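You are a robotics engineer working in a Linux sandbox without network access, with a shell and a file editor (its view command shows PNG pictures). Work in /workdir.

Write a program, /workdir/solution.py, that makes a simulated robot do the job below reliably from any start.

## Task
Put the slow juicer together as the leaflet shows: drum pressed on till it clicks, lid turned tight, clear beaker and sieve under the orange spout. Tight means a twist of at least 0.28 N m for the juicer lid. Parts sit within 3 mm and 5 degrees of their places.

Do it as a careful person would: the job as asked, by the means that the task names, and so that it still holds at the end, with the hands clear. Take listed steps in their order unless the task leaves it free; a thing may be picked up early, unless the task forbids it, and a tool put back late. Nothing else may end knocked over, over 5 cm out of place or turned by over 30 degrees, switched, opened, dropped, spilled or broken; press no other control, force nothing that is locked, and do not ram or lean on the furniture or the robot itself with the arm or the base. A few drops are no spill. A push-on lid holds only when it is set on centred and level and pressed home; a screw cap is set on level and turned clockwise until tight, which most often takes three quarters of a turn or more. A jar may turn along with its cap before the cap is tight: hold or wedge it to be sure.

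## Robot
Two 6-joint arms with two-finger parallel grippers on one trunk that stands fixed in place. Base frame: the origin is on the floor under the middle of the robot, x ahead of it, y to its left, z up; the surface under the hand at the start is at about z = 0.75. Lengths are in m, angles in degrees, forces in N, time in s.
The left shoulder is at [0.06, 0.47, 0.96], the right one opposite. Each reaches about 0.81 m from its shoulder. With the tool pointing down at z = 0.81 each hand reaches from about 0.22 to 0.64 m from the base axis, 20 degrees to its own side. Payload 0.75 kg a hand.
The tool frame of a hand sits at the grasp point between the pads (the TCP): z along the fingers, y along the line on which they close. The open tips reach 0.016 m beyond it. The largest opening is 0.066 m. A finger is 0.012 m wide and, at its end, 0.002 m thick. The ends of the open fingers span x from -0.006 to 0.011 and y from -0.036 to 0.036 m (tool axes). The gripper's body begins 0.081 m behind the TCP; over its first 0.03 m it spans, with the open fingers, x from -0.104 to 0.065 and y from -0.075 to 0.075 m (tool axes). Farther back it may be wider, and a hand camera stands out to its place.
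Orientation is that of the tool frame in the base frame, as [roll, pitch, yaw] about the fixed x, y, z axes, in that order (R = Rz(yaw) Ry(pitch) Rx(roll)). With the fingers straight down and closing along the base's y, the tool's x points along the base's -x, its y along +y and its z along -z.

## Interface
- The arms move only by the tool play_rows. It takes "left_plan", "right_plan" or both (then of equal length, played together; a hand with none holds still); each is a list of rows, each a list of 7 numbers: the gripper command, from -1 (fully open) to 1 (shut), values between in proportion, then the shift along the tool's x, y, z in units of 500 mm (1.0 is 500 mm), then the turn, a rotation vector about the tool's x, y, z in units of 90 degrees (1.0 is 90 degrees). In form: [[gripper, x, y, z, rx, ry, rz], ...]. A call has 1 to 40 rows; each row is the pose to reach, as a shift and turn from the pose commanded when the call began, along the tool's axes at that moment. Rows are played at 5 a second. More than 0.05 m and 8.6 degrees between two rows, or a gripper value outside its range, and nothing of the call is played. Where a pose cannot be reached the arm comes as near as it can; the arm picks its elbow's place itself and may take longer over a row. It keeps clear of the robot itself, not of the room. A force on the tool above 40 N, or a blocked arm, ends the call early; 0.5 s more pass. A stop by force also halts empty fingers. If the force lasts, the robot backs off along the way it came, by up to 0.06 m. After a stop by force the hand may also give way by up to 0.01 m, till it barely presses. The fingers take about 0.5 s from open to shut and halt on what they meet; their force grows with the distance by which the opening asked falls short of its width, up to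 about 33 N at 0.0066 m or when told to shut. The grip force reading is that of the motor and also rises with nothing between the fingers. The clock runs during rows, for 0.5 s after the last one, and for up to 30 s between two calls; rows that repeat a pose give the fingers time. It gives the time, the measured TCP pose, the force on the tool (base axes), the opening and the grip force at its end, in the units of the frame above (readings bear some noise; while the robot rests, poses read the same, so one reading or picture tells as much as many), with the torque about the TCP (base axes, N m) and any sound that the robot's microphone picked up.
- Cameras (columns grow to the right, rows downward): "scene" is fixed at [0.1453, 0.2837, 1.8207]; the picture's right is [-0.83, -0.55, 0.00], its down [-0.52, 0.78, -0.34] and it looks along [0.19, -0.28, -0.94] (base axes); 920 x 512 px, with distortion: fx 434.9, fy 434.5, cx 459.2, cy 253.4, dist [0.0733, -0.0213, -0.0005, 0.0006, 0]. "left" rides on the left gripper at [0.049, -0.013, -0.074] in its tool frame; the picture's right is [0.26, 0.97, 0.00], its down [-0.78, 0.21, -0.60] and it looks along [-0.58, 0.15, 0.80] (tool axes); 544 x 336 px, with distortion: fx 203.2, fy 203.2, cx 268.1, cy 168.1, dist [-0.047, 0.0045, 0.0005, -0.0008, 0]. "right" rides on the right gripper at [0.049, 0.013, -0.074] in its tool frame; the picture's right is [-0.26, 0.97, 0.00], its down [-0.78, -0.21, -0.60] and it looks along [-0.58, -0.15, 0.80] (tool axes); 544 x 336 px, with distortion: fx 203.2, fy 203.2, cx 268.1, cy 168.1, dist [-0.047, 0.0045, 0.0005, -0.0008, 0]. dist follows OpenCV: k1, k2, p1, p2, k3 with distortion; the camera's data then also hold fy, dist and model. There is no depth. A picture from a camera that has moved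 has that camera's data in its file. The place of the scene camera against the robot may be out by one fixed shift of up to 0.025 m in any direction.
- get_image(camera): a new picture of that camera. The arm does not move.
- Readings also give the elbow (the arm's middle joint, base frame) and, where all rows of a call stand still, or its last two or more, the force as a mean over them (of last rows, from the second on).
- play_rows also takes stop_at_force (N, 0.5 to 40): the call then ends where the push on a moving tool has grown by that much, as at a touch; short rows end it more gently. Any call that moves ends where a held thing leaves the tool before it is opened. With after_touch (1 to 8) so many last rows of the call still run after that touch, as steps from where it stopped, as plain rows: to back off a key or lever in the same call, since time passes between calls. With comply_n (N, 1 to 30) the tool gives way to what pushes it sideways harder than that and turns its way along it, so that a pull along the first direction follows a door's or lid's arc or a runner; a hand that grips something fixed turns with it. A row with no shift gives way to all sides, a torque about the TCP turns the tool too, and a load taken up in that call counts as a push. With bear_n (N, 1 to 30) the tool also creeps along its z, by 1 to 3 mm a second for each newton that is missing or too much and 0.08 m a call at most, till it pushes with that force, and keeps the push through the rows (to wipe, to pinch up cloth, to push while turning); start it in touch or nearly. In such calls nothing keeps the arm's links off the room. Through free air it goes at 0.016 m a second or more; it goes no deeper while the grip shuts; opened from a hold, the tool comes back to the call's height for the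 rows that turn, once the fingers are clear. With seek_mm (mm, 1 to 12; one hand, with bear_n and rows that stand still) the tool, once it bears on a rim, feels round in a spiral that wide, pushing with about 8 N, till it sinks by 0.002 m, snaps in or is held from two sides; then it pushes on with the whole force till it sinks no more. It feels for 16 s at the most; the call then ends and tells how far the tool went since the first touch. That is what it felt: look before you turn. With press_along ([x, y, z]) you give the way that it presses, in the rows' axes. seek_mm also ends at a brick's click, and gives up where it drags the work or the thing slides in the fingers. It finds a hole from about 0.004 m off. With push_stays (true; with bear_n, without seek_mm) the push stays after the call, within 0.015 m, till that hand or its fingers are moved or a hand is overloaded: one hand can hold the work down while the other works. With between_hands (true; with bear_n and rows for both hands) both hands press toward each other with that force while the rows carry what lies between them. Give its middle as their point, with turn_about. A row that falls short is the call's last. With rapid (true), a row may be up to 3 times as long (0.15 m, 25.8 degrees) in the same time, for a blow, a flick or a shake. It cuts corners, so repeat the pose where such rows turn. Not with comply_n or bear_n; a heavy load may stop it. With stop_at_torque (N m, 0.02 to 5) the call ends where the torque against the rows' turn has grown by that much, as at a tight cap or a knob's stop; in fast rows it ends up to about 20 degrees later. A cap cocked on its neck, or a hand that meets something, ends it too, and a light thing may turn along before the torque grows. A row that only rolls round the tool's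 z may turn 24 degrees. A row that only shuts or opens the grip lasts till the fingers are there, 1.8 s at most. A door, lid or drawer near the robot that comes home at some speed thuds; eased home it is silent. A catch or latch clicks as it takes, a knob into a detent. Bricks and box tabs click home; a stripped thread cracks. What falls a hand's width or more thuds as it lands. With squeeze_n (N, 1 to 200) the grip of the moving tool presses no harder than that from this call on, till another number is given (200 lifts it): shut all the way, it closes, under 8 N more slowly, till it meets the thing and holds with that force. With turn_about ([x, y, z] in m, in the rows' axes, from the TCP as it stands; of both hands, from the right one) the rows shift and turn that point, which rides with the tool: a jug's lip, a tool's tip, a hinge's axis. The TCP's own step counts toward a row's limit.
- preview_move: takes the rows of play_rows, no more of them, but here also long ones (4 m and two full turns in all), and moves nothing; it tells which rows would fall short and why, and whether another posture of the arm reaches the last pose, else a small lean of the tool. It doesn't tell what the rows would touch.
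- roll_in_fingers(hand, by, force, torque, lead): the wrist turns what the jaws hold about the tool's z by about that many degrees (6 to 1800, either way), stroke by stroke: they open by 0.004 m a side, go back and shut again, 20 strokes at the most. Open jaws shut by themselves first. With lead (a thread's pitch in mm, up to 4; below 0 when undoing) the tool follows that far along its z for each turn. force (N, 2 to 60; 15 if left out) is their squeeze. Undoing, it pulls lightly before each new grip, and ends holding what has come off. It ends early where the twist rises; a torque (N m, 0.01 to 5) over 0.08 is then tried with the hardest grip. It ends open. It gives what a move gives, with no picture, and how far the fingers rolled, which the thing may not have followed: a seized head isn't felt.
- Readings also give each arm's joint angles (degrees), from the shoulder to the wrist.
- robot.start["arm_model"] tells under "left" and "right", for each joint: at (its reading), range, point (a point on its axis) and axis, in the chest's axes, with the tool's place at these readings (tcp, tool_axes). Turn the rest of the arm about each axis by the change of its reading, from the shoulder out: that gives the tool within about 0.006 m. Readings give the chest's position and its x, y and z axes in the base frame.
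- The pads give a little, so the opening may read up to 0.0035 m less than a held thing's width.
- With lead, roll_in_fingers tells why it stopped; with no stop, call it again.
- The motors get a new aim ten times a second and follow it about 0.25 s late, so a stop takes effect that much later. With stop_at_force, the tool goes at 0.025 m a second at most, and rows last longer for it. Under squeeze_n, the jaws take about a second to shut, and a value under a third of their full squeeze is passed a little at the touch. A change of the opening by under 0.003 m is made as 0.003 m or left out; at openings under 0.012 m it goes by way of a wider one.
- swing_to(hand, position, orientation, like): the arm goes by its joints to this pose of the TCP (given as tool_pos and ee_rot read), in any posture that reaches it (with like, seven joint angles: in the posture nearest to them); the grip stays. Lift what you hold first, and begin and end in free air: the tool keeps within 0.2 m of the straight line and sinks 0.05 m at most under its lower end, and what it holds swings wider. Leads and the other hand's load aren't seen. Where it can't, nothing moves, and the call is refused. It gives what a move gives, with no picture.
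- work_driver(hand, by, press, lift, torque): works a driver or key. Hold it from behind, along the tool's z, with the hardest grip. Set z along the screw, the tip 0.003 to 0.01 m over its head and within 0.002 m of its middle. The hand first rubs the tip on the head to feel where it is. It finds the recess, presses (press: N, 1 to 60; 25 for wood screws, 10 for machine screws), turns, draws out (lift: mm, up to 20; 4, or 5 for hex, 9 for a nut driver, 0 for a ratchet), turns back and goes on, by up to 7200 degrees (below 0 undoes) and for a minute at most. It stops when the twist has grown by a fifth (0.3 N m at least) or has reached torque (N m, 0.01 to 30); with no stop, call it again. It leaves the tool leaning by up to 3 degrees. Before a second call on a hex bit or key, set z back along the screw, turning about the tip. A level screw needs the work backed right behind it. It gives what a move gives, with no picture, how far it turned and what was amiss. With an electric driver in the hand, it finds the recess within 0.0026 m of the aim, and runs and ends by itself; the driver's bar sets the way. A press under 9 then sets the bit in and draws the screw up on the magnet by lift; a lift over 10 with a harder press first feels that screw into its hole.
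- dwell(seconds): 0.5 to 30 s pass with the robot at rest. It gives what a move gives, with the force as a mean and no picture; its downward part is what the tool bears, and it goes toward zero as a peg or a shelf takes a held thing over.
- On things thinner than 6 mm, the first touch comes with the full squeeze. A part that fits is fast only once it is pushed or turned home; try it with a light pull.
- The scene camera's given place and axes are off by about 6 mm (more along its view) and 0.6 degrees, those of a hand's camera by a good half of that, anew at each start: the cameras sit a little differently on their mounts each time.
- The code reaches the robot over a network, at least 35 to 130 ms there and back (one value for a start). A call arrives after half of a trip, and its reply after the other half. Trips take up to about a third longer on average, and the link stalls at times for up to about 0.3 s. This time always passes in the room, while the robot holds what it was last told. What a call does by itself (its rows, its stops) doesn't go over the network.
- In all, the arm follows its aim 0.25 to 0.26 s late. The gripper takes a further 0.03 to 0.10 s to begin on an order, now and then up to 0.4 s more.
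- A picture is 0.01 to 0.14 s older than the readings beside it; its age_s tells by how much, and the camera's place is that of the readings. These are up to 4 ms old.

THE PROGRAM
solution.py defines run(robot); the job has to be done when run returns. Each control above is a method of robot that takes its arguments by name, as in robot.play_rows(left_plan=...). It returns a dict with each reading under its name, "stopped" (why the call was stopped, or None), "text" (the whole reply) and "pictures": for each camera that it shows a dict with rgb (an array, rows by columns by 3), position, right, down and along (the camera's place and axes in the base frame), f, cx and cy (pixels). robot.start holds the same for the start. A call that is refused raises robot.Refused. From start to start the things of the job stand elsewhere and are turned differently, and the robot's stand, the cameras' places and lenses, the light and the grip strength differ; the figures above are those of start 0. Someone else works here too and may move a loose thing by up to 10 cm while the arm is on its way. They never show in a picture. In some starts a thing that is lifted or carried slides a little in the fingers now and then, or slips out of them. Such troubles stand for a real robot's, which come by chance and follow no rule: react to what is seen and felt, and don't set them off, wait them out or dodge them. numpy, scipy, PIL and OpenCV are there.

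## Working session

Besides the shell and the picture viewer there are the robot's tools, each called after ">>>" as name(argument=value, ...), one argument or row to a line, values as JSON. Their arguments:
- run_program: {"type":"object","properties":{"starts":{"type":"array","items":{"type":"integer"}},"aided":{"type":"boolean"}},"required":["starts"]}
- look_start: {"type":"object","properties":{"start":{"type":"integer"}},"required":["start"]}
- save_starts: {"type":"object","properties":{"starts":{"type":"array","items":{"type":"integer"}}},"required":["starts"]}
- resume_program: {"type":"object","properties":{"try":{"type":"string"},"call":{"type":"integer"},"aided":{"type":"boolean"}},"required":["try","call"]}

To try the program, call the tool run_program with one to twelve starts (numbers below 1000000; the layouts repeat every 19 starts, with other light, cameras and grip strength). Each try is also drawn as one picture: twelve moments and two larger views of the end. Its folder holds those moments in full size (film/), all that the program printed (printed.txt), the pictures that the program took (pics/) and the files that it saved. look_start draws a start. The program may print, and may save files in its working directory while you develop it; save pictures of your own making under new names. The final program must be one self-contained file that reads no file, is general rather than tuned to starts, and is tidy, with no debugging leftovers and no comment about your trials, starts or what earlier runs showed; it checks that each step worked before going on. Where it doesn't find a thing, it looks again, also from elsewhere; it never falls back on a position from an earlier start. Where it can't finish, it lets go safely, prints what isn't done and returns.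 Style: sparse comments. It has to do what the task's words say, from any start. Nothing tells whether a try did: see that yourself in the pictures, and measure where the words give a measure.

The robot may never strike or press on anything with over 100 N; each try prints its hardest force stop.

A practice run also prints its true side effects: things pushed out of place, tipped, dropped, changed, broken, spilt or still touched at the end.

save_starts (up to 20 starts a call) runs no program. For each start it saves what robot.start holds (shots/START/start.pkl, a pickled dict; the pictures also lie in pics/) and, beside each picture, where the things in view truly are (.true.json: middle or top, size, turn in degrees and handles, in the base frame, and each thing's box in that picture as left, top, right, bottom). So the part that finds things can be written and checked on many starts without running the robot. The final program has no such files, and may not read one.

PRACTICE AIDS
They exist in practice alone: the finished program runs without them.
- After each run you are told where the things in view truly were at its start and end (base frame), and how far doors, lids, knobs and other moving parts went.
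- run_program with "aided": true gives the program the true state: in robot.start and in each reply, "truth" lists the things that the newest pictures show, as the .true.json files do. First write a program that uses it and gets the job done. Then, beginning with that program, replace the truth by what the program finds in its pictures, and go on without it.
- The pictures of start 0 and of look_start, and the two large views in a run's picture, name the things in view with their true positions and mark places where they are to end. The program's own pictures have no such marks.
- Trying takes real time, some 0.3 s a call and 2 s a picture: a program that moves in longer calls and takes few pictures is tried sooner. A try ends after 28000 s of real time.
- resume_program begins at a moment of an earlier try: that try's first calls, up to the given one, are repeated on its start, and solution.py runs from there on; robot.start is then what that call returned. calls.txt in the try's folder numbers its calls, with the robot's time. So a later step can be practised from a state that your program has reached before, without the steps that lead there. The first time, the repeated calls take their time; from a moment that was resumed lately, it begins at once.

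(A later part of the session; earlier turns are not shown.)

```bash
cd /workdir; cat src/80_job.py
```

```text
# ---------------------------------------------------------------- the job

class Job:
    def __init__(self, robot):
        self.robot, self.belief = robot, Belief()
        self.arms = [Arm(robot, self.belief, name) for name in ('left', 'right')]
        self.room = Frame(self.belief, np.eye(4), np.zeros(6))
        self.trays, self.base, self.parts = juicer(self.belief)
        self.drum, self.seal, self.auger, self.lid = (self.parts[k] for k in (3, 4, 7, 8))
        self.things = [*self.trays, self.base, *self.parts]
        self.turned = 0

    # ---- moving

    def other(self, arm):
        return self.arms[arm is self.arms[0]]

    def nearer(self, point):
        return min(self.arms, key=lambda arm: norm(arm.shoulder - point))

    def posts(self, *without):
        """What stands about, with the table and the clutter behind the trays."""
        posts = [t.posts() for t in self.things if t.T is not None and t not in without]
        for tray in self.trays:
            x, y, _ = tray.place
            posts += [[(x + .18, y + dy, .06, TABLE + .11), (x + .24, y + dy, .06, TABLE + .27)] for dy in (-.16, -.08, 0, .08, .16)]
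        return np.vstack([*posts, [(0, 0, 9, TABLE - 5 * MM)]])

    def cloud(self, arm):
        points = hand_cloud(arm.width)
        return np.vstack([points, apply(arm.load.T, arm.load.cloud())]) if arm.load else points

    def travel(self, arm, goal):
        """Goes to the goal, over whatever stands in the way."""
        start, cloud, posts = arm.pose, self.cloud(arm), self.posts(arm.load)
        end, routes = arm.angles(goal), []
        if end is None:
            raise Trouble(f'the {arm.name} arm cannot reach')
        for height in min(start[2, 3], goal[2, 3]) + np.arange(0, .31, .025):
            tops = [arm.within_reach(shifted(T, max(height - T[2, 3], 0) * UP)) for T in (start, goal)]
            corners = [arm.joints.q, arm.angles(tops[0], arm.joints.q), arm.angles(tops[1], end), end]
            if any(q is None for q in corners):
                continue
            room = min(gaps(apply(arm.pose_at(q), cloud), posts).min() for q in np.linspace(*corners[1:3], 20))
            routes.append((room, corners))
            if room > .025:
                break
        if not routes:
            raise Trouble(f'the {arm.name} arm finds no way')
        corners, path = max(routes, key=lambda route: route[0])[1], []
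        for a, b, pace in zip(corners, corners[1:], (.018, .028, .018)):
            d = gap(chain(a)[0], chain(b)[0])
            if norm(b - a) > .05:
                path += list(np.linspace(a, b, int(max(norm(d[:3]), norm(d[3:]) * .3) / pace) + 2)[1:])
        if path and not arm.follow(path):
            raise Trouble(f'the {arm.name} arm was held up')
        if not arm.synced:
            arm.jump(end)

    def vantage(self, arm, point, distance, slope, swing=0):
        """A pose from which the hand's camera sees the point just under the fingertips."""
        options, cloud, posts = [], hand_cloud(OPEN), self.posts()
        for more in range(0, 40, 5):
            for farther in np.arange(0, .13, .03):
                for aside in range(-60, 61, 15):
                    R = pointing(arm.heading(point) + swing + aside, slope + more - 23)
                    ray = R @ [-np.sin(17 * DEG), arm.side * .06, np.cos(17 * DEG)]
                    T = pose(point - ray * (distance + farther) - R @ arm.camera.T[:3, 3], R)
                    options.append(((more / 15) ** 2 + (farther / .05) ** 2 + (aside / 30) ** 2, T))
        best = np.inf, None
        for cost, T in sorted(options, key=lambda option: option[0]):
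            if cost < best[0]:
                cost += strain(arm.angles(T)) + 20 * crowding(apply(T, cloud), posts, .035)
                best = min(best, (cost, T), key=lambda option: option[0])
        if best[1] is None:
            raise Trouble(f'the {arm.name} arm finds no place to look from')
        return best[1]

    def park(self, arm, x=.26, y=.48):
        q = arm.angles(pose([x, arm.side * y, 1.1], pointing(0, 0)))
        if self.base.T is None:
            arm.jump(q)
        elif norm(q - arm.joints.q) > 5:
            self.travel(arm, arm.pose_at(q))

    def use(self, arm):
        self.park(self.other(arm))
        return arm

    # ---- seeing

    def assembly(self):
        return [self.base, *(part for part in self.parts if part.fitted)]

    def see(self, arm, things, doubts, least, margin=.05):
        """Fits the first thing, with the others, under each doubt about its pose in turn and keeps the best fit.
        Gives the share of each thing's edges that was found, or None if the first is under least."""
        view, start, trials = arm.look(), self.belief.state(), []
        for k, doubt in enumerate(doubts):
            self.belief.restore(start)
            self.belief.loosen(things[0], doubt)
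            shares = self.belief.fit(view, arm.camera, things)
            trials.append((shares[0] - margin * k, shares, self.belief.state()))
        merit, shares, state = max(trials, key=lambda trial: trial[0])
        self.belief.restore(state if merit > least else start)
        return shares if merit > least else None

    def overview(self):
        """Finds the trays and the base in the scene camera, whose error they share; the arms stand aside in turn."""
        things, charts = (*self.trays, self.base), []
        turns = [turn('z', angle) for angle in range(-45, 46, 3)]
        for stand in ((.26, .48), (.2, .2), (.33, .48)):
            for arm in self.arms:
                self.park(arm, *stand)
            charts.append(Chart(View(self.robot.get_image(camera='scene')['pictures']['scene'])))
            found = [candidates(charts, thing, grid((.2, y - .25), (.75, y + .25), TABLE, 4 * MM), turns, 1)
                     for thing, y in zip(things, (.35, -.35, 0))]
            worst = min(best[0][0] if best else 0 for best in found)
            if worst > .42:
                break
        if worst < .28:
            raise Trouble('the base and the trays were not found')
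        self.belief.put(self.room, np.eye(4), spread(16, 0, 0, .6))
        for thing, best in zip(things, found):
            self.belief.put(thing, best[0][1], spread(5, .5, .1, 1.8), self.room)

    def floor(self, places):
        """The places, each at the height of what bears it."""
        places = places * [1, 1, 0] + TABLE * UP
        for thing, size, height in ((self.trays[0], (.1, .145), 4), (self.trays[1], (.1, .145), 4), (self.base, (.06, .135), 12)):
            places[(abs(apply(inv(thing.world()), places)[:, :2]) < size).all(1), 2] += height * MM
        return places

    def survey(self, arm, middle, size, parts):
        """Looks for the parts about a point, from three sides."""
        mark, charts = min((*self.trays, self.base), key=lambda thing: norm(thing.place - middle)), []
        self.use(arm).opening = OPEN
        for aside, distance, slope, swing in ((0, .31, 15, 0), (.05, .27, 35, 15), (-.05, .27, 40, -35)):
            self.travel(arm, self.vantage(arm, middle + [-.02, arm.side * aside, .02], distance, slope, arm.side * swing))
            view = arm.look()
            self.belief.fit(view, arm.camera, arm.fingers, .3)
            self.belief.fit(view, arm.camera, [mark], .22)
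            charts.append((Chart(view, [(f.shape, f.world()) for f in arm.fingers]), inv(mark.world()) @ view.T))
        for chart, T in charts:
            chart.view.T = mark.world() @ T
        places, found = self.floor(grid(middle[:2] - size, middle[:2] + size, 0)), []
        for part in parts:
            turns = [turn('z', angle) for angle in range(0, 360, 6 if part.keyed else 360)]
            found += [(score, part, T) for score, T in candidates([chart for chart, _ in charts], part, places, turns)]
        for score, part, T in sorted(found, key=lambda item: -item[0]):
            taken = np.vstack([t.posts()[:1] for t in self.things if t.T is not None])
            if score > .27 and part.T is None and (norm(taken[2:, :2] - T[:2, 3], axis=1) > taken[2:, 2] + .7 * part.bulk[0, 2]).all():
                self.belief.put(part, inv(mark.world()) @ T, spread(2.5, .7, .3, 4), mark)
                self.belief.attach(part, None)

    def missing(self):
        return [part for part in self.parts if part.T is None]

    def find_all(self):
        self.overview()
        for arm, tray in zip(self.arms, self.trays):
            self.survey(arm, tray.place, (.115, .16), self.missing())

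    def seek(self, part):
        """Looks for a part where it last was, then all about the trays and the base."""
        spots = [] if part.last is None else [np.array([*part.last[:2], TABLE])]
        spots += [thing.place + [0, dy, 0] for thing in (*self.trays, self.base) for dy in (-.09, .09)]
        for spot in spots:
            self.survey(self.nearer(spot), spot, (.17, .17), self.missing())
            if part.T is not None:
                return
        raise Trouble('it was not found')

    # ---- the base

    def view_base(self, arm):
        self.use(arm).opening = OPEN
        for slope, swing in ((45, 0), (55, -30)):
            self.travel(arm, self.vantage(arm, self.base.place + .06 * UP, .22, slope, arm.side * swing))
            if not self.see(arm, self.assembly(), (spread(1, .1, .05, .5), spread(10, .1, .05, 6)), .45):
                raise Trouble('the base is not where it was')

    def pull(self, arm, goal):
        """Pinches the front of the base's collar and slides the base to the goal."""
        base, options = self.base, []
        for swing in range(60, 91, 5):
            for tilt in range(30, 66, 5):
                R = pointing(bearing(base.world()[:3, 0]) - arm.side * swing, tilt)
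                T = pose(.107 * UP - arm.side * .0457 * R[:, 1] - R @ PINCH, R)
                cost = sum(strain(arm.angles(shifted(T, p))) for p in (base.place + .02 * UP, goal))
                options.append((3 * cost + (90 - swing) / 25 + (tilt - 30) / 25, T))
        hold = min(options, key=lambda option: option[0])[1]
        arm.opening = 24 * MM
        self.travel(arm, drawn_back(shifted(hold, base.place), .045))
        if not self.see(arm, [base], (spread(.5, .1, .05, .3), spread(8, .1, .05, 5)), .45):
            raise Trouble('the base is not where it was')
        arm.glide(shifted(hold, base.place), pace=.006)
        arm.settle(shifted(hold, base.place), 1.5 * MM, 3)
        arm.grip(0, 5)
        self.belief.attach(base, arm.hand)
        start, way, lead = shifted(arm.pose, 3 * MM * UP), goal - base.place, np.zeros(3)
        shares = [0, 0, 0, *np.linspace(0, 1, int(norm(way) / .025) + 2), 1]
        for before, share in zip(shares, shares[1:]):
            path = [arm.angles(shifted(start, s * way + lead), arm.joints.q) for s in np.linspace(before, share, 5)[[1, 2, 3, 4, 4]]]
            if arm.width < 2 * MM or lean(base.world()) > 8 or any(q is None for q in path):
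                break
            if not arm.play([q + arm.lag.lead(q, 0) for q in path]):
                break
            lead = np.clip(lead + (start[:3, 3] + share * way - arm.pose[:3, 3]) * [.6, .6, 1.2], -.03, .03)
            self.see(arm, [base], [spread(1, 1, 1, 1)], .3)
        self.belief.attach(base, None)
        arm.glide(shifted(arm.pose, -3 * MM * UP), free=False)
        arm.grip(24 * MM)
        self.belief.put(base, level(base.world(), TABLE), spread(4, .3, .1, 3))
        arm.glide(arm.within_reach(drawn_back(arm.pose, .05)))

    def bring_base(self):
        """Draws the base forward between the trays, till both hands can work over it."""
        for _ in range(4):
            try:
                arm = self.nearer(self.base.place)
                self.view_base(arm)
                middle = np.mean([tray.place for tray in self.trays], axis=0)
                easy = arm.shoulder[0] + np.sqrt(max(.565 ** 2 - (abs(arm.shoulder[1]) + abs(middle[1])) ** 2, .25 ** 2))
                goal = np.array([max(middle[0] - .035, easy), middle[1], TABLE])
                if self.base.place[0] < goal[0] + .018:
                    return self.view_base(self.other(arm))
                self.pull(arm, goal)
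            except Trouble as trouble:
                print(f'Base: {trouble}; looking again.')
                self.overview()
        raise Trouble('the base could not be brought within reach')

    # ---- holding

    def stance(self, arm, part, T, tilt, side, lift, headings, posts):
        """The cost of holding the part at T with each heading."""
        costs, cloud = [], hand_cloud(part.opening)
        for heading in headings:
            hand = part.grasp(T, heading, tilt, side)
            cost = max(strain(arm.angles(hand)), strain(arm.angles(shifted(hand, lift * UP))))
            if cost < np.inf:
                cost += 4 * crowding(apply(hand, cloud), posts, .016) + ((heading - arm.heading(T[:3, 3])) / 70) ** 2
            costs.append(cost)
        return np.array(costs)

    def choose(self, arm, part):
        """The cost, tilt, wall and the two headings with which the arm best takes the part to its seat."""
        headings, options = np.arange(-130, 61, 10) * arm.side, []
        here, there, posts = part.world(), part.goal(), self.posts(part)
        about = self.posts(part, self.drum, self.base) if part is self.seal else posts
        for tilt in range(part.tilts[0], part.tilts[1] + 1, 5):
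            for side in (1, -1) if part.reach else (0,):
                twist = bearing(there[:3, 0]) - bearing(here[:3, 0]) if part.keyed else 0
                take = self.stance(arm, part, here, tilt, side, .03, headings - twist, posts)
                give = self.stance(arm, part, there, tilt, side, part.entry + .012, headings, about)
                i, j = (np.argmin(take + give),) * 2 if part.keyed else (np.argmin(take), np.argmin(give))
                options.append((take[i] + give[j] + (tilt - part.tilts[0]) / 15, tilt, side, headings[i] - twist, headings[j]))
        return min(options)

    def carrying(self, arm, T, heading=None):
        """The hand's pose that gives the held part the pose T, turned about its axis to suit a heading."""
        hand = T @ inv(arm.load.T)
        return hand if heading is None else T @ pose(R=turn('z', heading - facing(hand))) @ inv(arm.load.T)

    def close(self, arm, part):
        arm.grip(0, 6 if part.squeeze > 10 else 14, squeeze_n=part.squeeze)
        if not part.width - 8 * MM < arm.width < part.width + 3 * MM:
            raise Trouble('the fingers did not close on it')

    def open(self, arm, opening):
        if arm.load:
            self.belief.attach(arm.load, None)
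        arm.load = None
        arm.grip(min(opening, OPEN), squeeze_n=200)

    def fetch(self, part, lenience):
        (cost, tilt, side, heading, goal_heading), arm = min(((self.choose(a, part), a) for a in self.arms), key=lambda o: o[0])
        if cost == np.inf:
            raise Trouble('it is out of reach')
        part.heading = None if part.keyed else goal_heading

        def grasp(back=0.0):
            return drawn_back(part.grasp(part.world(), heading, tilt, side), back)

        def approach(back):
            """Looks from there, and again for as long as the part is not where it was thought to be."""
            for _ in range(3):
                arm.glide(grasp(back)) if norm(gap(arm.pose, grasp(back))[:3]) > 4 * MM else None
                before = part.place
                if not self.see(arm, [part], (spread(.5, .3, .2, 1), spread(7, .3, .2, 8)), part.plain - lenience):
                    break
                if norm(part.place - before) < 5 * MM:
                    return
            part.lose()
            raise Trouble('it is not where it was')

        self.use(arm).opening = OPEN
        self.travel(arm, grasp(.075))
        approach(.075)
        arm.opening = part.opening
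        clearance = (part.height - part.hold + 14 * MM) / np.cos(tilt * DEG)
        approach(clearance)
        arm.settle(grasp(clearance - 3 * MM), 1 * MM, 3)
        arm.glide(grasp(), pace=.005)
        arm.settle(grasp(), 1 * MM, 3)
        self.close(arm, part)
        arm.load = part
        self.belief.attach(part, arm.hand)
        if part is self.seal:
            part.shape = Squashed(SEAL, part.T[1, :3], arm.width / (34 * MM))
        arm.glide(arm.within_reach(shifted(arm.pose, .025 * UP)), pace=.005)
        self.belief.loosen(part, spread(1, .7, 1.5, 1.5))
        self.watch(arm)
        return arm

    def watch(self, arm, *others):
        """Sees how the part lies in the fingers, and against the others."""
        shares = self.see(arm, [arm.load, *others], (spread(.4, .4, .5, .5), spread(3, 3, 5, 4)), .3)
        if not shares and not self.see(arm, [arm.load], [spread(6, 6, 12, 10)], arm.load.plain):
            raise Trouble('it is not seen in the fingers')
        if shares and others and max(shares[1:]) < .22:
            raise Astray('the base is not where it was')

    def put_down(self, arm):
        """Stands what the hand holds on a free spot of its tray."""
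        part, tray = arm.load, self.trays[self.arms.index(arm)]
        cloud, posts, options = self.cloud(arm), self.posts(part), []
        for spot in apply(tray.world(), grid((-.06, -.1), (.061, .101), 4 * MM, .02)):
            for swing in (-50, -25, 0, 25, 50):
                T = self.carrying(arm, pose(spot), arm.heading(spot) + swing)
                options.append((strain(arm.angles(T)) + 10 * crowding(apply(T, cloud), posts, .03) + abs(swing) / 100, T))
        T = min(options, key=lambda option: option[0])[1]
        self.travel(arm, arm.within_reach(shifted(T, .03 * UP)))
        arm.glide(shifted(T, 3 * MM * UP), pace=.005, free=False)
        self.open(arm, part.opening)
        arm.glide(arm.within_reach(drawn_back(arm.pose, part.height - part.hold + .03)), pace=.006)
        part.lose()

    # ---- fitting

    def over_seat(self, arm, height):
        return self.carrying(arm, arm.load.goal(height), arm.load.heading)

    def deepest(self, arm):
        """How near to its seat a part that is held inside the drum comes before the fingers meet the rim."""
        cloud = hand_cloud(arm.load.width + 6 * MM)
        for height in np.arange(2, 40) * MM:
            points = apply(inv(self.drum.world()) @ self.over_seat(arm, height), cloud)
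            if (norm(points[points[:, 2] < self.drum.height + 3 * MM, :2], axis=1) < 40.5 * MM).all():
                break
        return height

    def lower(self, arm, part):
        """Carries the part over its seat and brings it down; where it catches, it is lifted and aimed anew."""
        self.belief.loosen(self.base, spread(.7, .05, .02, .4))
        self.travel(arm, arm.within_reach(drawn_back(self.over_seat(arm, part.entry + .012), .02)))
        self.watch(arm, *self.assembly())
        end = self.deepest(arm) if part is self.seal else part.rest + part.drop
        start = max(part.gate, end) + 5 * MM
        if part.entry > start:
            arm.glide(self.over_seat(arm, part.entry + .008), pace=.006)
            self.watch(arm, *self.assembly())
            arm.settle(self.over_seat(arm, part.entry + .004), 1.2 * MM, 3)
        for _ in range(4):
            self.descend(arm, start)
            self.watch(arm, *self.assembly())
            arm.settle(self.over_seat(arm, start - 1 * MM), .7 * MM, 4)
            if not self.descend(arm, end):
                self.wiggle(arm)
                self.descend(arm, end)
            self.watch(arm, *self.assembly())
            _, above, leaning = part.offset()
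            if above < max(end, part.rest) + 3 * MM and leaning < 5:
                break
            start = max(above, end) + 6 * MM
        else:
            raise Trouble('it catches on its way down')
        if part.drop > 0:
            arm.settle(self.over_seat(arm, end), .9 * MM, 5)

    def descend(self, arm, end):
        """Goes to a height over the seat in short steps, and tells whether the part got there."""
        part = arm.load
        start = part.offset()[1]
        for height in np.linspace(start, end, int(abs(start - end) / .007) + 2)[1:]:
            arm.glide(self.over_seat(arm, height), pace=.003, free=height > part.gate + 3 * MM)
            if part.offset()[1] > height + 4.5 * MM:
                break
        return part.offset()[1] < max(end, part.rest) + 2.5 * MM

    def wiggle(self, arm):
        """Bears lightly on whatever the part has caught on, while circling and twisting it."""
        part, path = arm.load, []
        height = part.offset()[1] - 3 * MM
        axis, hand = part.goal(height), self.over_seat(arm, height)
        for k in range(17):
            aside = turn('z', 45 * k)[:, 0] * min(1 + k / 5, 3, 16 - k) * MM
            path.append(axis @ pose(aside, turn('z', 0 if part.keyed else 7 * np.sin(k / 8 * np.pi))) @ inv(axis) @ hand)
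        arm.glide(*path, pace=.006, free=False)

    def leave(self, arm, part):
        self.open(arm, part.width + (9 if part is self.seal else 14) * MM)
        part.lose()
        arm.glide(arm.within_reach(drawn_back(arm.pose, part.height - part.hold + .03)), pace=.006)
        arm.grip(OPEN, 2)

    def seated(self, arm, part, swings, lenience):
        """Whether the part is seen to sit in its place: from where the hand is (None), or from these sides.
        If it does not, it is left where it was seen, or lost."""
        doubts = spread(.3, .3, .3, .3), spread(3, 5, 5, 4), spread(5, 12, 12, 8)
        for swing in swings:
            if swing is not None:
                self.use(arm).opening = OPEN
                self.travel(arm, self.vantage(arm, apply(part.goal(), part.height / 2 * UP), .17, 35, arm.side * swing))
            self.belief.put(part, pose(part.seat + part.rest * UP), spread(1, .7, .7, 2), part.host)
            if not self.see(arm, [part, *self.assembly()], doubts, part.plain - .04 - lenience, .1):
                part.T = None
            elif part.sits():
                return True
            else:
                self.belief.attach(part, None)
        return False

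    def press(self):
        """Wedges the open fingers into the drum's mouth and pushes till it clicks."""
        drum = self.drum
        arm = self.use(self.nearer(drum.place))

        def at(height, tilt):
            R = pointing(arm.heading(drum.place), tilt)
            return pose(drum.place + (drum.height + height) * UP - R[:, 0] * PINCH[0], R)

        tilt = min(range(5, 41, 5), key=lambda t: strain(arm.angles(at(.03, t))) + t / 40)
        arm.opening = OPEN
        self.travel(arm, arm.within_reach(at(.05, tilt)))
        self.see(arm, self.assembly(), [spread(.5, .05, .02, .3)], .3)
        arm.settle(at(.024, tilt), 1.2 * MM)
        arm.glide(at(0, tilt), pace=.003, free=False)
        q = arm.joints.q
        for force in range(15, 71, 5):
            if self.clicked() or not arm.push(-force * UP, q) or arm.force[2] > 37:
                break
        arm.glide(arm.within_reach(at(.04, tilt)), pace=.006, free=False)
        if not self.clicked():
            raise Trouble('it did not click')

    def clicked(self):
        return any(arm.snaps for arm in self.arms)

    def screw(self):
        """Turns the lid clockwise, stroke by stroke, till the twist is well over what is asked."""
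        lid, options = self.lid, []
        for arm in self.arms:
            for tilt in range(35, 56, 5):
                headings = [h for h in arm.heading(lid.place) + np.arange(-45, 46, 5)
                            if strain(arm.angles(lid.grasp(lid.goal(), h, tilt, 0))) < 1]
                options.append((len(headings) - tilt / 5 - 30 * norm(arm.pose[:3, 3] - lid.place), arm, tilt, headings))
        _, arm, tilt, headings = max(options, key=lambda option: option[0])
        if len(headings) < 4:
            raise Trouble('it is out of reach')
        self.use(arm).opening = OPEN
        self.travel(arm, arm.within_reach(drawn_back(lid.grasp(lid.world(), headings[-1], tilt, 0), .05)))
        while self.turned < 720:
            self.see(arm, [lid, *self.assembly()], [spread(.3, 1, .3, .3)], .3)
            arm.glide(lid.grasp(lid.world(), headings[-1], tilt, 0), pace=.006)
            arm.settle(lid.grasp(lid.world(), headings[-1], tilt, 0), 1 * MM, 3)
            self.close(arm, lid)
            start = arm.pose
            twist = self.stroke(arm, headings[-1] - headings[0])
            if twist and self.turned < 45:
                arm.glide(start, pace=.004, free=False)
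                lid.fitted, self.turned = False, 0
                self.belief.attach(lid, None)
                raise Trouble('it jams')
            arm.glide(arm.pose, free=False)
            self.open(arm, OPEN)
            if twist:
                arm.glide(arm.within_reach(drawn_back(arm.pose, .05)), pace=.006)
                self.belief.put(lid, pose(lid.seat), spread(.4, .7, .4, 1), lid.host)
                return print(f'The lid is tight: {twist:.2f} N m after {self.turned:.0f} degrees.')
            arm.glide(*(lid.grasp(lid.world(), h, tilt, 0) for h in headings[::2]), pace=.02)
        raise Trouble('it does not come tight')

    def stroke(self, arm, span):
        """Turns the gripped lid by up to span, in smaller steps as it stiffens; gives the twist if it came tight."""
        axis, twists, angle = pose(self.lid.place), [0, 0], 0
        hold = inv(axis) @ arm.pose
        while angle < span - 2:
            pace = min(7.5 if twists[-1] < .24 else 3.5, span - angle)
            axis[2, 3] = arm.pose[2, 3] - hold[2, 3] - 2 * MM
            path = [arm.angles(axis @ pose(R=turn('z', -angle - share * pace)) @ hold, arm.joints.q) for share in (.4, .8, 1, 1, 1)]
            if any(q is None for q in path):
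                break
            way = np.sign(path[-1] - path[0]) * (abs(path[-1] - path[0]) > pace / 40)
            if not arm.play([q + arm.lag.lead(q, way) for q in path]):
                raise Trouble('the turn was cut short')
            angle, self.turned = angle + pace, self.turned + pace
            twists.append((arm.torque + np.cross(arm.pose[:3, 3] - axis[:3, 3], arm.force))[2])
            if twists[-1] > .7 or min(twists[-3:]) > .52:
                return twists[-1]
        return None

    # ---- the whole

    def set_in(self, part, lenience):
        arm = next((arm for arm in self.arms if arm.load), None)
        if not arm and part.T is None:
            fell_there = part.last is not None and norm((part.last - part.goal()[:3, 3])[:2]) < .05
            if fell_there and self.seated(self.nearer(part.last), part, (0, -40), lenience):
                return
            if part.T is None:
                self.seek(part)
        arm = arm or self.fetch(part, lenience)
        self.lower(arm, part)
        self.leave(arm, part)
        if not self.seated(arm, part, (None, -40), lenience):
            raise Trouble('it does not sit in its place')

    def recover(self, trouble):
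        """Frees the hands after a trouble. A part stays in the hand only while the base is looked for."""
        for arm in self.arms:
            if not arm.load and arm.opening < OPEN:
                self.open(arm, arm.width + 14 * MM)
            if arm.pose[2, 3] < 1.05:
                arm.glide(arm.within_reach(shifted(drawn_back(arm.pose, 0 if arm.load else .03), .03 * UP)), pace=.006)
        for arm in self.arms:
            if arm.load and isinstance(trouble, Astray):
                self.overview()
                self.view_base(self.other(arm))
                self.use(arm)
            elif arm.load:
                self.put_down(arm)

    def mount(self, part):
        trouble = None
        for attempt in range(8):
            try:
                if trouble:
                    self.recover(trouble)
                if not part.fitted:
                    self.set_in(part, .02 * attempt)
                    part.fitted = True
                return {self.drum: self.press, self.lid: self.screw}.get(part, bool)()
            except (Trouble, self.robot.Refused) as error:
                trouble = error
                print(f'{part.name.capitalize()}: {trouble}.')
        part.fitted = False
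        raise Trouble(f'the {part.name} could not be fitted')

    def work(self):
        self.find_all()
        self.bring_base()
        for part in self.parts:
            self.mount(part)

    def withdraw(self):
        """Puts down what is held and takes the hands clear."""
        for action in (lambda: self.recover(None), *(lambda arm=arm: self.park(arm) for arm in self.arms)):
            try:
                action()
            except (Trouble, self.robot.Refused) as trouble:
                print(f'While withdrawing: {trouble}.')


def run(robot):
    job = Job(robot)
    try:
        job.work()
        print('The juicer is put together.')
    except (Trouble, robot.Refused) as trouble:
        print(f'Stopped: {trouble}. Not fitted: ' + ', '.join(part.name for part in job.parts if not part.fitted) + '.')
    job.withdraw()
```

```bash
cd /workdir; cat src/10_geometry.py src/20_shape.py src/25_parts.py src/30_view.py
```

```text
"""Puts the slow juicer together with two soft arms, guided by edge models of its parts."""
import re

import cv2
import numpy as np
from scipy.spatial import ConvexHull
from scipy.spatial.transform import Rotation

MM, DEG = 0.001, np.pi / 180
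TABLE = 0.75
UP = np.array([0.0, 0.0, 1.0])
norm = np.linalg.norm


# ---------------------------------------------------------------- poses

def pose(p=(0, 0, 0), R=np.eye(3)):
    T = np.eye(4)
    T[:3, :3], T[:3, 3] = R, p
    return T


def turn(axis, degrees):
    c, s, R = np.cos(degrees * DEG), np.sin(degrees * DEG), np.eye(3)
    i, j = {'x': (1, 2), 'y': (2, 0), 'z': (0, 1)}[axis]
    R[i, i], R[i, j], R[j, i], R[j, j] = c, -s, s, c
    return R


def apply(T, X):
    return np.asarray(X) @ T[:3, :3].T + T[:3, 3]


def inv(T):
    return pose(-T[:3, :3].T @ T[:3, 3], T[:3, :3].T)


def step(d):
    """The pose of a shift and a rotation vector."""
    return pose(d[:3], Rotation.from_rotvec(d[3:]).as_matrix())


def gap(A, B):
    """The shift and rotation vector that lead from A to B, in A's axes."""
    D = inv(A) @ B
    return np.r_[D[:3, 3], Rotation.from_matrix(D[:3, :3]).as_rotvec()]


def adjoint(T):
    A = np.zeros((6, 6))
    A[:3, :3] = A[3:, 3:] = T[:3, :3]
    A[:3, 3:] = np.cross(T[:3, 3], T[:3, :3].T).T
    return A


def shifted(T, d):
    return pose(T[:3, 3] + d, T[:3, :3])


def spread(side, along, tilt, spin):
    """Standard deviations of a pose, given in mm and degrees."""
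    return np.r_[np.array([side, side, along]) * MM, np.array([tilt, tilt, spin]) * DEG]


def lean(T):
    return np.arccos(np.clip(T[2, 2], -1, 1)) / DEG


def bearing(v):
    return np.arctan2(v[1], v[0]) / DEG


def level(T, z):
    return pose([*T[:2, 3], z], turn('z', bearing(T[:3, 0])))


def drawn_back(T, distance):
    return shifted(T, -distance * T[:3, 2])


def facing(T):
    return bearing(np.cross(T[:3, 1], UP))


# ---------------------------------------------------------------- shapes (mm, from the middle of the foot)

STEP, DARK, ORANGE, TEAL = range(4)


def ring(r, z, kind=STEP, at=(0, 0), span=(0, 360), face=0):
    """A circular edge; with face 1 (-1) only where its wall turns to (from) the eye."""
    count = int(np.clip(r * (span[1] - span[0]) * DEG / 2, 8, 80))
    a = (span[0] + (span[1] - span[0]) * (np.arange(count) + .5) / count) * DEG
    out = np.c_[np.cos(a), np.sin(a), 0 * a]
    return r * out + [*at, z], np.cross(UP, out), face * out, kind


def line(a, b, kind=STEP, face=(0, 0, 0)):
    a, b = np.array(a, float), np.array(b, float)
    count = int(np.clip(norm(b - a) / 2, 3, 40))
    share = (np.arange(count)[:, None] + .5) / count
    return a + (b - a) * share, np.tile((b - a) / norm(b - a), (count, 1)), np.tile(face, (count, 1)), kind


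def outline(x, y, r, z, kind=STEP, face=0):
    """The edges of a rectangle with rounded corners."""
    edges = []
    for quarter in range(4):
        R, (a, b) = turn('z', 90 * quarter), (y, x) if quarter % 2 else (x, y)
        edges.append(line(R @ [a, r - b, z], R @ [a, b - r, z], kind, face * R[:, 0]))
        edges.append(ring(r, z, kind, (R @ [a - r, b - r, 0])[:2], (90 * quarter, 90 * quarter + 90), face))
    return edges


def box(xs, ys, zs):
    return np.array([(x, y, z) for x in xs for y in ys for z in zs], float)


class Shape:
    """Edges, round walls whose outline shows, and the round and flat bodies that hide what lies behind."""

    def __init__(self, edges, walls=(), solids=(), blocks=()):
        self.points = np.vstack([e[0] for e in edges]) * MM
        self.tangents = np.vstack([e[1] for e in edges])
        self.faces = np.vstack([e[2] for e in edges])
        self.kinds = np.concatenate([np.full(len(e[0]), e[3]) for e in edges])
        self.groups = np.concatenate([np.full(len(e[0]), g) for g, e in enumerate(edges)])
        rows = []
        for g, (r0, z0, r1, z1) in enumerate(walls):
            points, tangents, _, _ = line((r0, 0, z0), (r1, 0, z1))
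            rows += [(p[0] * MM, p[2] * MM, t[0], t[2], len(edges) + g) for p, t in zip(points, tangents)]
        self.walls = np.array(rows).reshape(-1, 5)
        self.cones = np.array([(*a, *b) for s in solids for a, b in zip(s, s[1:])], float).reshape(-1, 4) * MM
        self.cones[:, 3] += 1e-6 * (self.cones[:, 3] == self.cones[:, 1])
        self.blocks = [ConvexHull(np.array(b) * MM).equations for b in blocks]
        extent = np.vstack([self.points] + [np.array(b) * MM for b in blocks])
        self.middle = (extent.min(0) + extent.max(0)) / 2
        self.radius = norm(extent - self.middle, axis=1).max() + 5 * MM

    def edges(self, eye):
        """Points, tangents, kinds (below 0: not to be seen) and groups of the edges, as seen from eye."""
        turned = ((eye - self.points) * self.faces).sum(1) < 0
        parts = [(self.points, self.tangents, np.where(turned, -1, self.kinds), self.groups)]
        r, z, dr, dz, group = self.walls.T
        cos = (dz * r - dr * (z - eye[2])) / (dz * np.hypot(*eye[:2]) + 1e-12)
        for side in (1, -1):
            a = np.arctan2(eye[1], eye[0]) + side * np.arccos(np.clip(cos, -1, 1))
            parts.append((np.c_[r * np.cos(a), r * np.sin(a), z], np.c_[dr * np.cos(a), dr * np.sin(a), dz] * side,
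                          np.where(abs(cos) < .9, STEP, -1), group.astype(int)))
        return [np.concatenate(column) for column in zip(*parts)]

    def hides(self, eye, X):
        """Which of the points X this body hides from eye."""
        hidden = np.zeros(len(X), bool)
        length = norm(X - eye, axis=1)
        near = norm(np.cross(X - eye, self.middle - eye), axis=1) < self.radius * length
        if not near.any():
            return hidden
        ray, end, hit = X[near] - eye, 1 - 1.5 * MM / length[near], False
        r0, z0, r1, z1 = self.cones.T[:, :, None]
        slope = (r1 - r0) / (z1 - z0)
        start, grow = r0 - .3 * MM + slope * (eye[2] - z0), slope * ray[:, 2]
        a, b = (ray[:, :2] ** 2).sum(1) - grow ** 2, ray[:, :2] @ eye[:2] - start * grow
        square = b * b - a * (eye[:2] @ eye[:2] - start ** 2)
        for side in (1, -1):
            t = (side * np.sqrt(np.maximum(square, 0)) - b) / a
            z = eye[2] + t * ray[:, 2]
            hit = hit | ((square > 0) & (t > 0) & (t < end) & ((z - z0) * (z - z1) < 0)).any(0)
        for planes in self.blocks:
            rate = ray @ planes[:, :3].T + 1e-12
            t = -(planes[:, :3] @ eye + planes[:, 3] + .2 * MM) / rate
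            hit = hit | (np.where(rate < 0, t, 0).max(1) < np.minimum(np.where(rate > 0, t, 1).min(1), end))
        hidden[near] = hit
        return hidden


class Squashed:
    """A shape that is pressed to a share of its size along one way."""

    def __init__(self, shape, way, share):
        self.shape, (self.forth, self.back) = shape, (np.eye(3) + (s - 1) * np.outer(way, way) for s in (share, 1 / share))

    def edges(self, eye):
        points, tangents, kinds, groups = self.shape.edges(eye @ self.back)
        return points @ self.forth, tangents @ self.forth, kinds, groups

    def hides(self, eye, X):
        return self.shape.hides(eye @ self.back, X @ self.back)


def finger(side):
    flip = np.array([1, side, 1])
    edges = [((8.7, .1, 16), (-1.1, 0, 15.8)), ((9.2, .4, 13.3), (18.8, 6.2, -38)), ((-2, .25, 13.3), (-23.1, 6, -46.2)),
             ((8.4, 1.3, 17), (12.6, 10, -3.3)), ((.5, 2.4, -7.2), (-12.8, 6.1, -44.2)), ((3.2, 2.3, -6), (10.4, 6.2, -43))]
    blade = [(8.7, .1, 16), (-1.1, 0, 15.8), (8.7, 2, 16), (-1.1, 2, 15.8), (18.8, 6.2, -38), (17.5, 19, -23.6),
             (-32.5, 8.6, -73), (-32.5, 22, -73), (15, 8.6, -62), (18, 26, -42)]
    root = [(15.5 + 12.5 * np.cos(a), y, -49.5 + 12.5 * np.sin(a)) for a in np.arange(12) * 30 * DEG for y in (7.5, 28.5)]
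    return Shape([line(a * flip, b * flip) for a, b in edges],
                 blocks=[blade * flip, root * flip, box((-30, 20), (8.6, 28), (-58, -85)) * flip])


FINGERS = {side: finger(side) for side in (1, -1)}
TRAY = Shape(outline(105.2, 150.2, 13.6, 10.3, TEAL, -1) + outline(104.7, 149.8, 13.6, 3.9, TEAL, 1))
BASE = Shape(outline(59.4, 134.4, 22.2, 11.4, face=-1) + outline(59.4, 134.4, 22.2, 2.8, face=1)
             + [ring(53.8, 12.3, face=1)]
             + [ring(r, z, span=span, face=face) for span in ((-65, 65), (115, 245))
                for r, z, face in ((47.7, 109.5, -1), (43.7, 109.5, 1), (47.7, 100.3, 1), (43.7, 100.3, -1))]
             + [ring(r, 16.3, at=(0, y)) for r in (31.5, 31.5) for y in (95.3, -95.3)],
             [(54.2, 14, 49.7, 97), (5.8, 104, 5.8, 124)], [[(53.5, 12), (49, 99), (0, 99)]],
             [box((-56, 56), (-128, 128), (2, 10))])
CLEAR = Shape([ring(29.5, 64), ring(27.4, 64), ring(29.2, 0, face=1)]
              + [ring(29.6, z, ORANGE) for z in (52.9, 36.8, 20.8)], [(29.6, 3, 29.6, 61)])
BLACK = Shape([ring(29.2, 64), ring(27, 64), ring(29.1, 1.4)], [(29.2, 3, 29.2, 61)],
              [[(0, 3), (27.3, 3), (27.3, 63), (29, 63), (29, 0)]])
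SIEVE = Shape([ring(29.3, 31.1), ring(24.9, 31.1), ring(23.4, 14.4, face=-1), ring(16.9, 3.2, face=-1),
               ring(29.2, 21.2, face=1)], [], [[(0, 1), (19, 1), (23, 14), (25, 30), (29, 30), (25, 16), (20, 0)]])
SEAL = Shape([ring(17, 9.9), ring(10.1, 9.9), ring(17, 0.8), ring(10.1, 0.8)], [(17, 1, 17, 9)],
             [[(10.3, 0), (10.3, 9.3), (16.8, 9.3), (16.8, 0)]])
DRUM = Shape([ring(42.5, 50.2), ring(43.1, 36.9, DARK), ring(43.1, 22.8, DARK), ring(43.2, 1.5, face=1),
              ring(41.1, 0.4, face=-1), ring(7.7, 14)]
             + [line((x, -46, z), (x, -81.7, z)) for x in (-12.9, 12.9) for z in (0.6, 19.5)]
             + [line((x, -81.7, 0.6), (x, -81.7, 19.5)) for x in (-12.9, 12.9)]
             + [line((-6.6, y, 16.7), (6.6, y, 16.7)) for y in (83.8, 76.7)]
             + [line((x, y, 1), (x, y, 16.7)) for x in (-6.6, 6.6) for y in (83.8, 76.7)],
             [(42.9, 3, 42.9, 47)], [], [box((-12, 12), (-79, -43), (1.5, 18.5)), box((-8, 8), (80, 84), (2, 13))])
CAGE = Shape([ring(r, z) for r in (37.4, 34.6) for z in (55, 43.7)]
             + [ring(r, z) for r in (37.6, 34.1) for z in (6.7, 0.1)], [],
             [[(35, low), (35, high), (37, high), (37, low)] for low, high in ((43.5, 54.5), (.5, 5.5))])
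STRAINER = Shape([ring(32.9, 64.8), ring(28.9, 64.9), ring(27.6, 51.8, face=-1), ring(31.5, 52.5, face=1),
                  ring(24.1, 11), ring(22.3, 0.4, face=1)], [(24.1, 10, 30, 48)],
                 [[(20, 0), (29.3, 51), (29.3, 64), (32.5, 64), (31.5, 51), (29.5, 50), (22, 0)]])
AUGER = Shape([ring(6.9, 67.5), ring(18.7, 43.4), ring(21.9, 34), ring(16.1, 0.2, face=1)],
              [(6.8, 57, 6.8, 66), (8.8, 52, 18.3, 44)], [[(0, 67), (6.5, 67), (6.5, 54), (19, 42), (15, 0)]])
LID = Shape([ring(21.7, 84.8), ring(22.8, 38, face=1), ring(40.1, 37.9), ring(46.4, 31, face=-1),
             ring(47.6, 1.5, face=1), ring(46.7, 8.2, face=1)], [(23, 44, 23, 81), (47, 10, 47, 28)],
            [[(21.5, 42), (21.5, 83)]])
CONE = Shape([ring(31, 34), ring(28.8, 33.9), ring(16.8, 15.1), ring(16.9, 0.5), ring(30.9, 24.4, face=1),
              ring(19.4, 1.3, face=1)], [(30.9, 25, 30.9, 33)],
             [[(17, 0), (17, 13.5), (29.2, 25), (29.2, 33), (30.7, 33), (30.7, 24), (19, 12), (19, 0)]])
PUSHER = Shape([ring(13.3, 70.4, face=-1), ring(20.5, 39.8), ring(15.9, 1.2)], [(13.8, 48, 13.8, 67), (15.3, 2, 15.3, 32)],
               [[(0, 68.5), (13.5, 68.5), (13.5, 45), (20, 39), (15.5, 35), (15.5, 0)]])


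# ---------------------------------------------------------------- pictures

class View:
    """A picture, with its lens and the camera's pose T."""
    CHANNELS = np.array([[.33, .7, -.35], [.45, -.7, -.35], [.22, 0, .7]], np.float32)

    def __init__(self, picture):
        self.rgb = np.asarray(picture['rgb'])
        self.image = cv2.GaussianBlur(self.rgb.astype(np.float32), (0, 0), .6) @ self.CHANNELS
        self.focus = np.array([picture['f'], picture.get('fy', picture['f'])])
        self.centre = np.array([picture['cx'], picture['cy']])
        self.distortion = picture.get('dist', np.zeros(5))
        self.size = np.array(self.rgb.shape[1::-1])
        axes = np.c_[picture['right'], picture['down'], picture['along']]
        self.T = self.told = pose(picture['position'], Rotation.from_matrix(axes).as_matrix())

    def project(self, X):
        x = apply(inv(self.T), X)
        flat = x[..., :2] / np.maximum(x[..., 2:], MM)
        r = np.minimum((flat ** 2).sum(-1, keepdims=True), 4)
        k1, k2, p1, p2 = self.distortion[:4]
        return self.centre + self.focus * (flat * (1 + k1 * r + k2 * r * r + 2 * flat @ [[p2], [p1]]) + r * [p2, p1])

    def rays(self, uv):
        flat = ((uv - self.centre) / self.focus)[:, None]
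        flat = cv2.undistortPoints(flat, np.eye(3), np.array(self.distortion, float))[:, 0]
        return np.c_[flat, np.ones(len(flat))] @ self.T[:3, :3].T

    def inside(self, uv, margin=3):
        return ((uv > margin) & (uv < self.size - 1 - margin)).all(-1)

    def trace(self, shape, T, bodies, spacing=3):
        """The edge points of a shape that no body hides: index, place, pixel, normal, kind and group."""
        eye = self.T[:3, 3]
        points, tangents, kinds, groups = shape.edges(apply(inv(T), eye))
        X = apply(T, points)
        uv = self.project(X)
        i = np.flatnonzero((kinds >= 0) & self.inside(uv) & ((X - eye) @ self.T[:3, 2] > .02))
        i = i[np.unique(np.c_[groups[i], uv[i] // spacing], axis=0, return_index=True)[1]]
        for body, place in bodies:
            back = inv(place)
            i = i[~body.hides(apply(back, eye), apply(back, X[i]))]
        normals = (self.project(X[i] + .1 * MM * tangents[i] @ T[:3, :3].T) - uv[i])[:, ::-1] * [1, -1]
        return i, X[i], uv[i], normals / norm(normals, axis=1, keepdims=True), kinds[i], groups[i]

    def lever(self, X, normals):
        """Pixels along the normals for each unit of a twist about the origin."""
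        uv = self.project(X)
        rate = np.stack([((self.project(X + 1e-5 * e) - uv) * normals).sum(1) for e in np.eye(3)], 1) / 1e-5
        return np.c_[rate, np.cross(X, rate)]

    def marks(self, uv, normals, kinds, reach):
        """Offsets and strengths of the likeliest edges along each normal."""
        offsets = np.arange(-reach - 2, reach + 2.1, .5)
        spots = uv[:, None] + offsets[:, None] * normals[:, None]
        aside = normals[:, None, ::-1] * [1.2, -1.2]
        strip = sum(cv2.remap(self.image, (spots + k * aside).astype(np.float32), None, cv2.INTER_LINEAR,
                              borderMode=cv2.BORDER_REPLICATE) for k in (-1, 0, 1)) / 3
        flanks = (strip[:, :-6] + strip[:, 6:]) / 2
        rise, dip = strip[:, 4:-2] - strip[:, 2:-4], flanks - strip[:, 3:-3]
        tint = strip[..., 1] / (strip[..., 0] + 20)
        teal = abs(tint[:, 4:-2] - tint[:, 2:-4]) * (flanks[..., 0] + 20)
        signal = np.choose(kinds[:, None], [norm(rise, axis=2), dip[..., 0], dip @ [.15, -1, .6], teal])
        a, b, c = signal[:, :-2], signal[:, 1:-1], signal[:, 2:]
        places = offsets[4:-4] + np.clip(.25 * (a - c) / np.minimum(a - 2 * b + c, -1e-6), -.5, .5)
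        power = (b / (25 + flanks[:, 1:-1, 0]) ** .7) ** 2
        strengths = np.where((b > a) & (b >= c) & (b > 0), power / (power + .13 ** 2), 0)
        best = np.argsort(-strengths, axis=1)[:, :int(np.clip(reach * .8, 3, 10))]
        return np.take_along_axis(places, best, 1), np.take_along_axis(strengths, best, 1)
```

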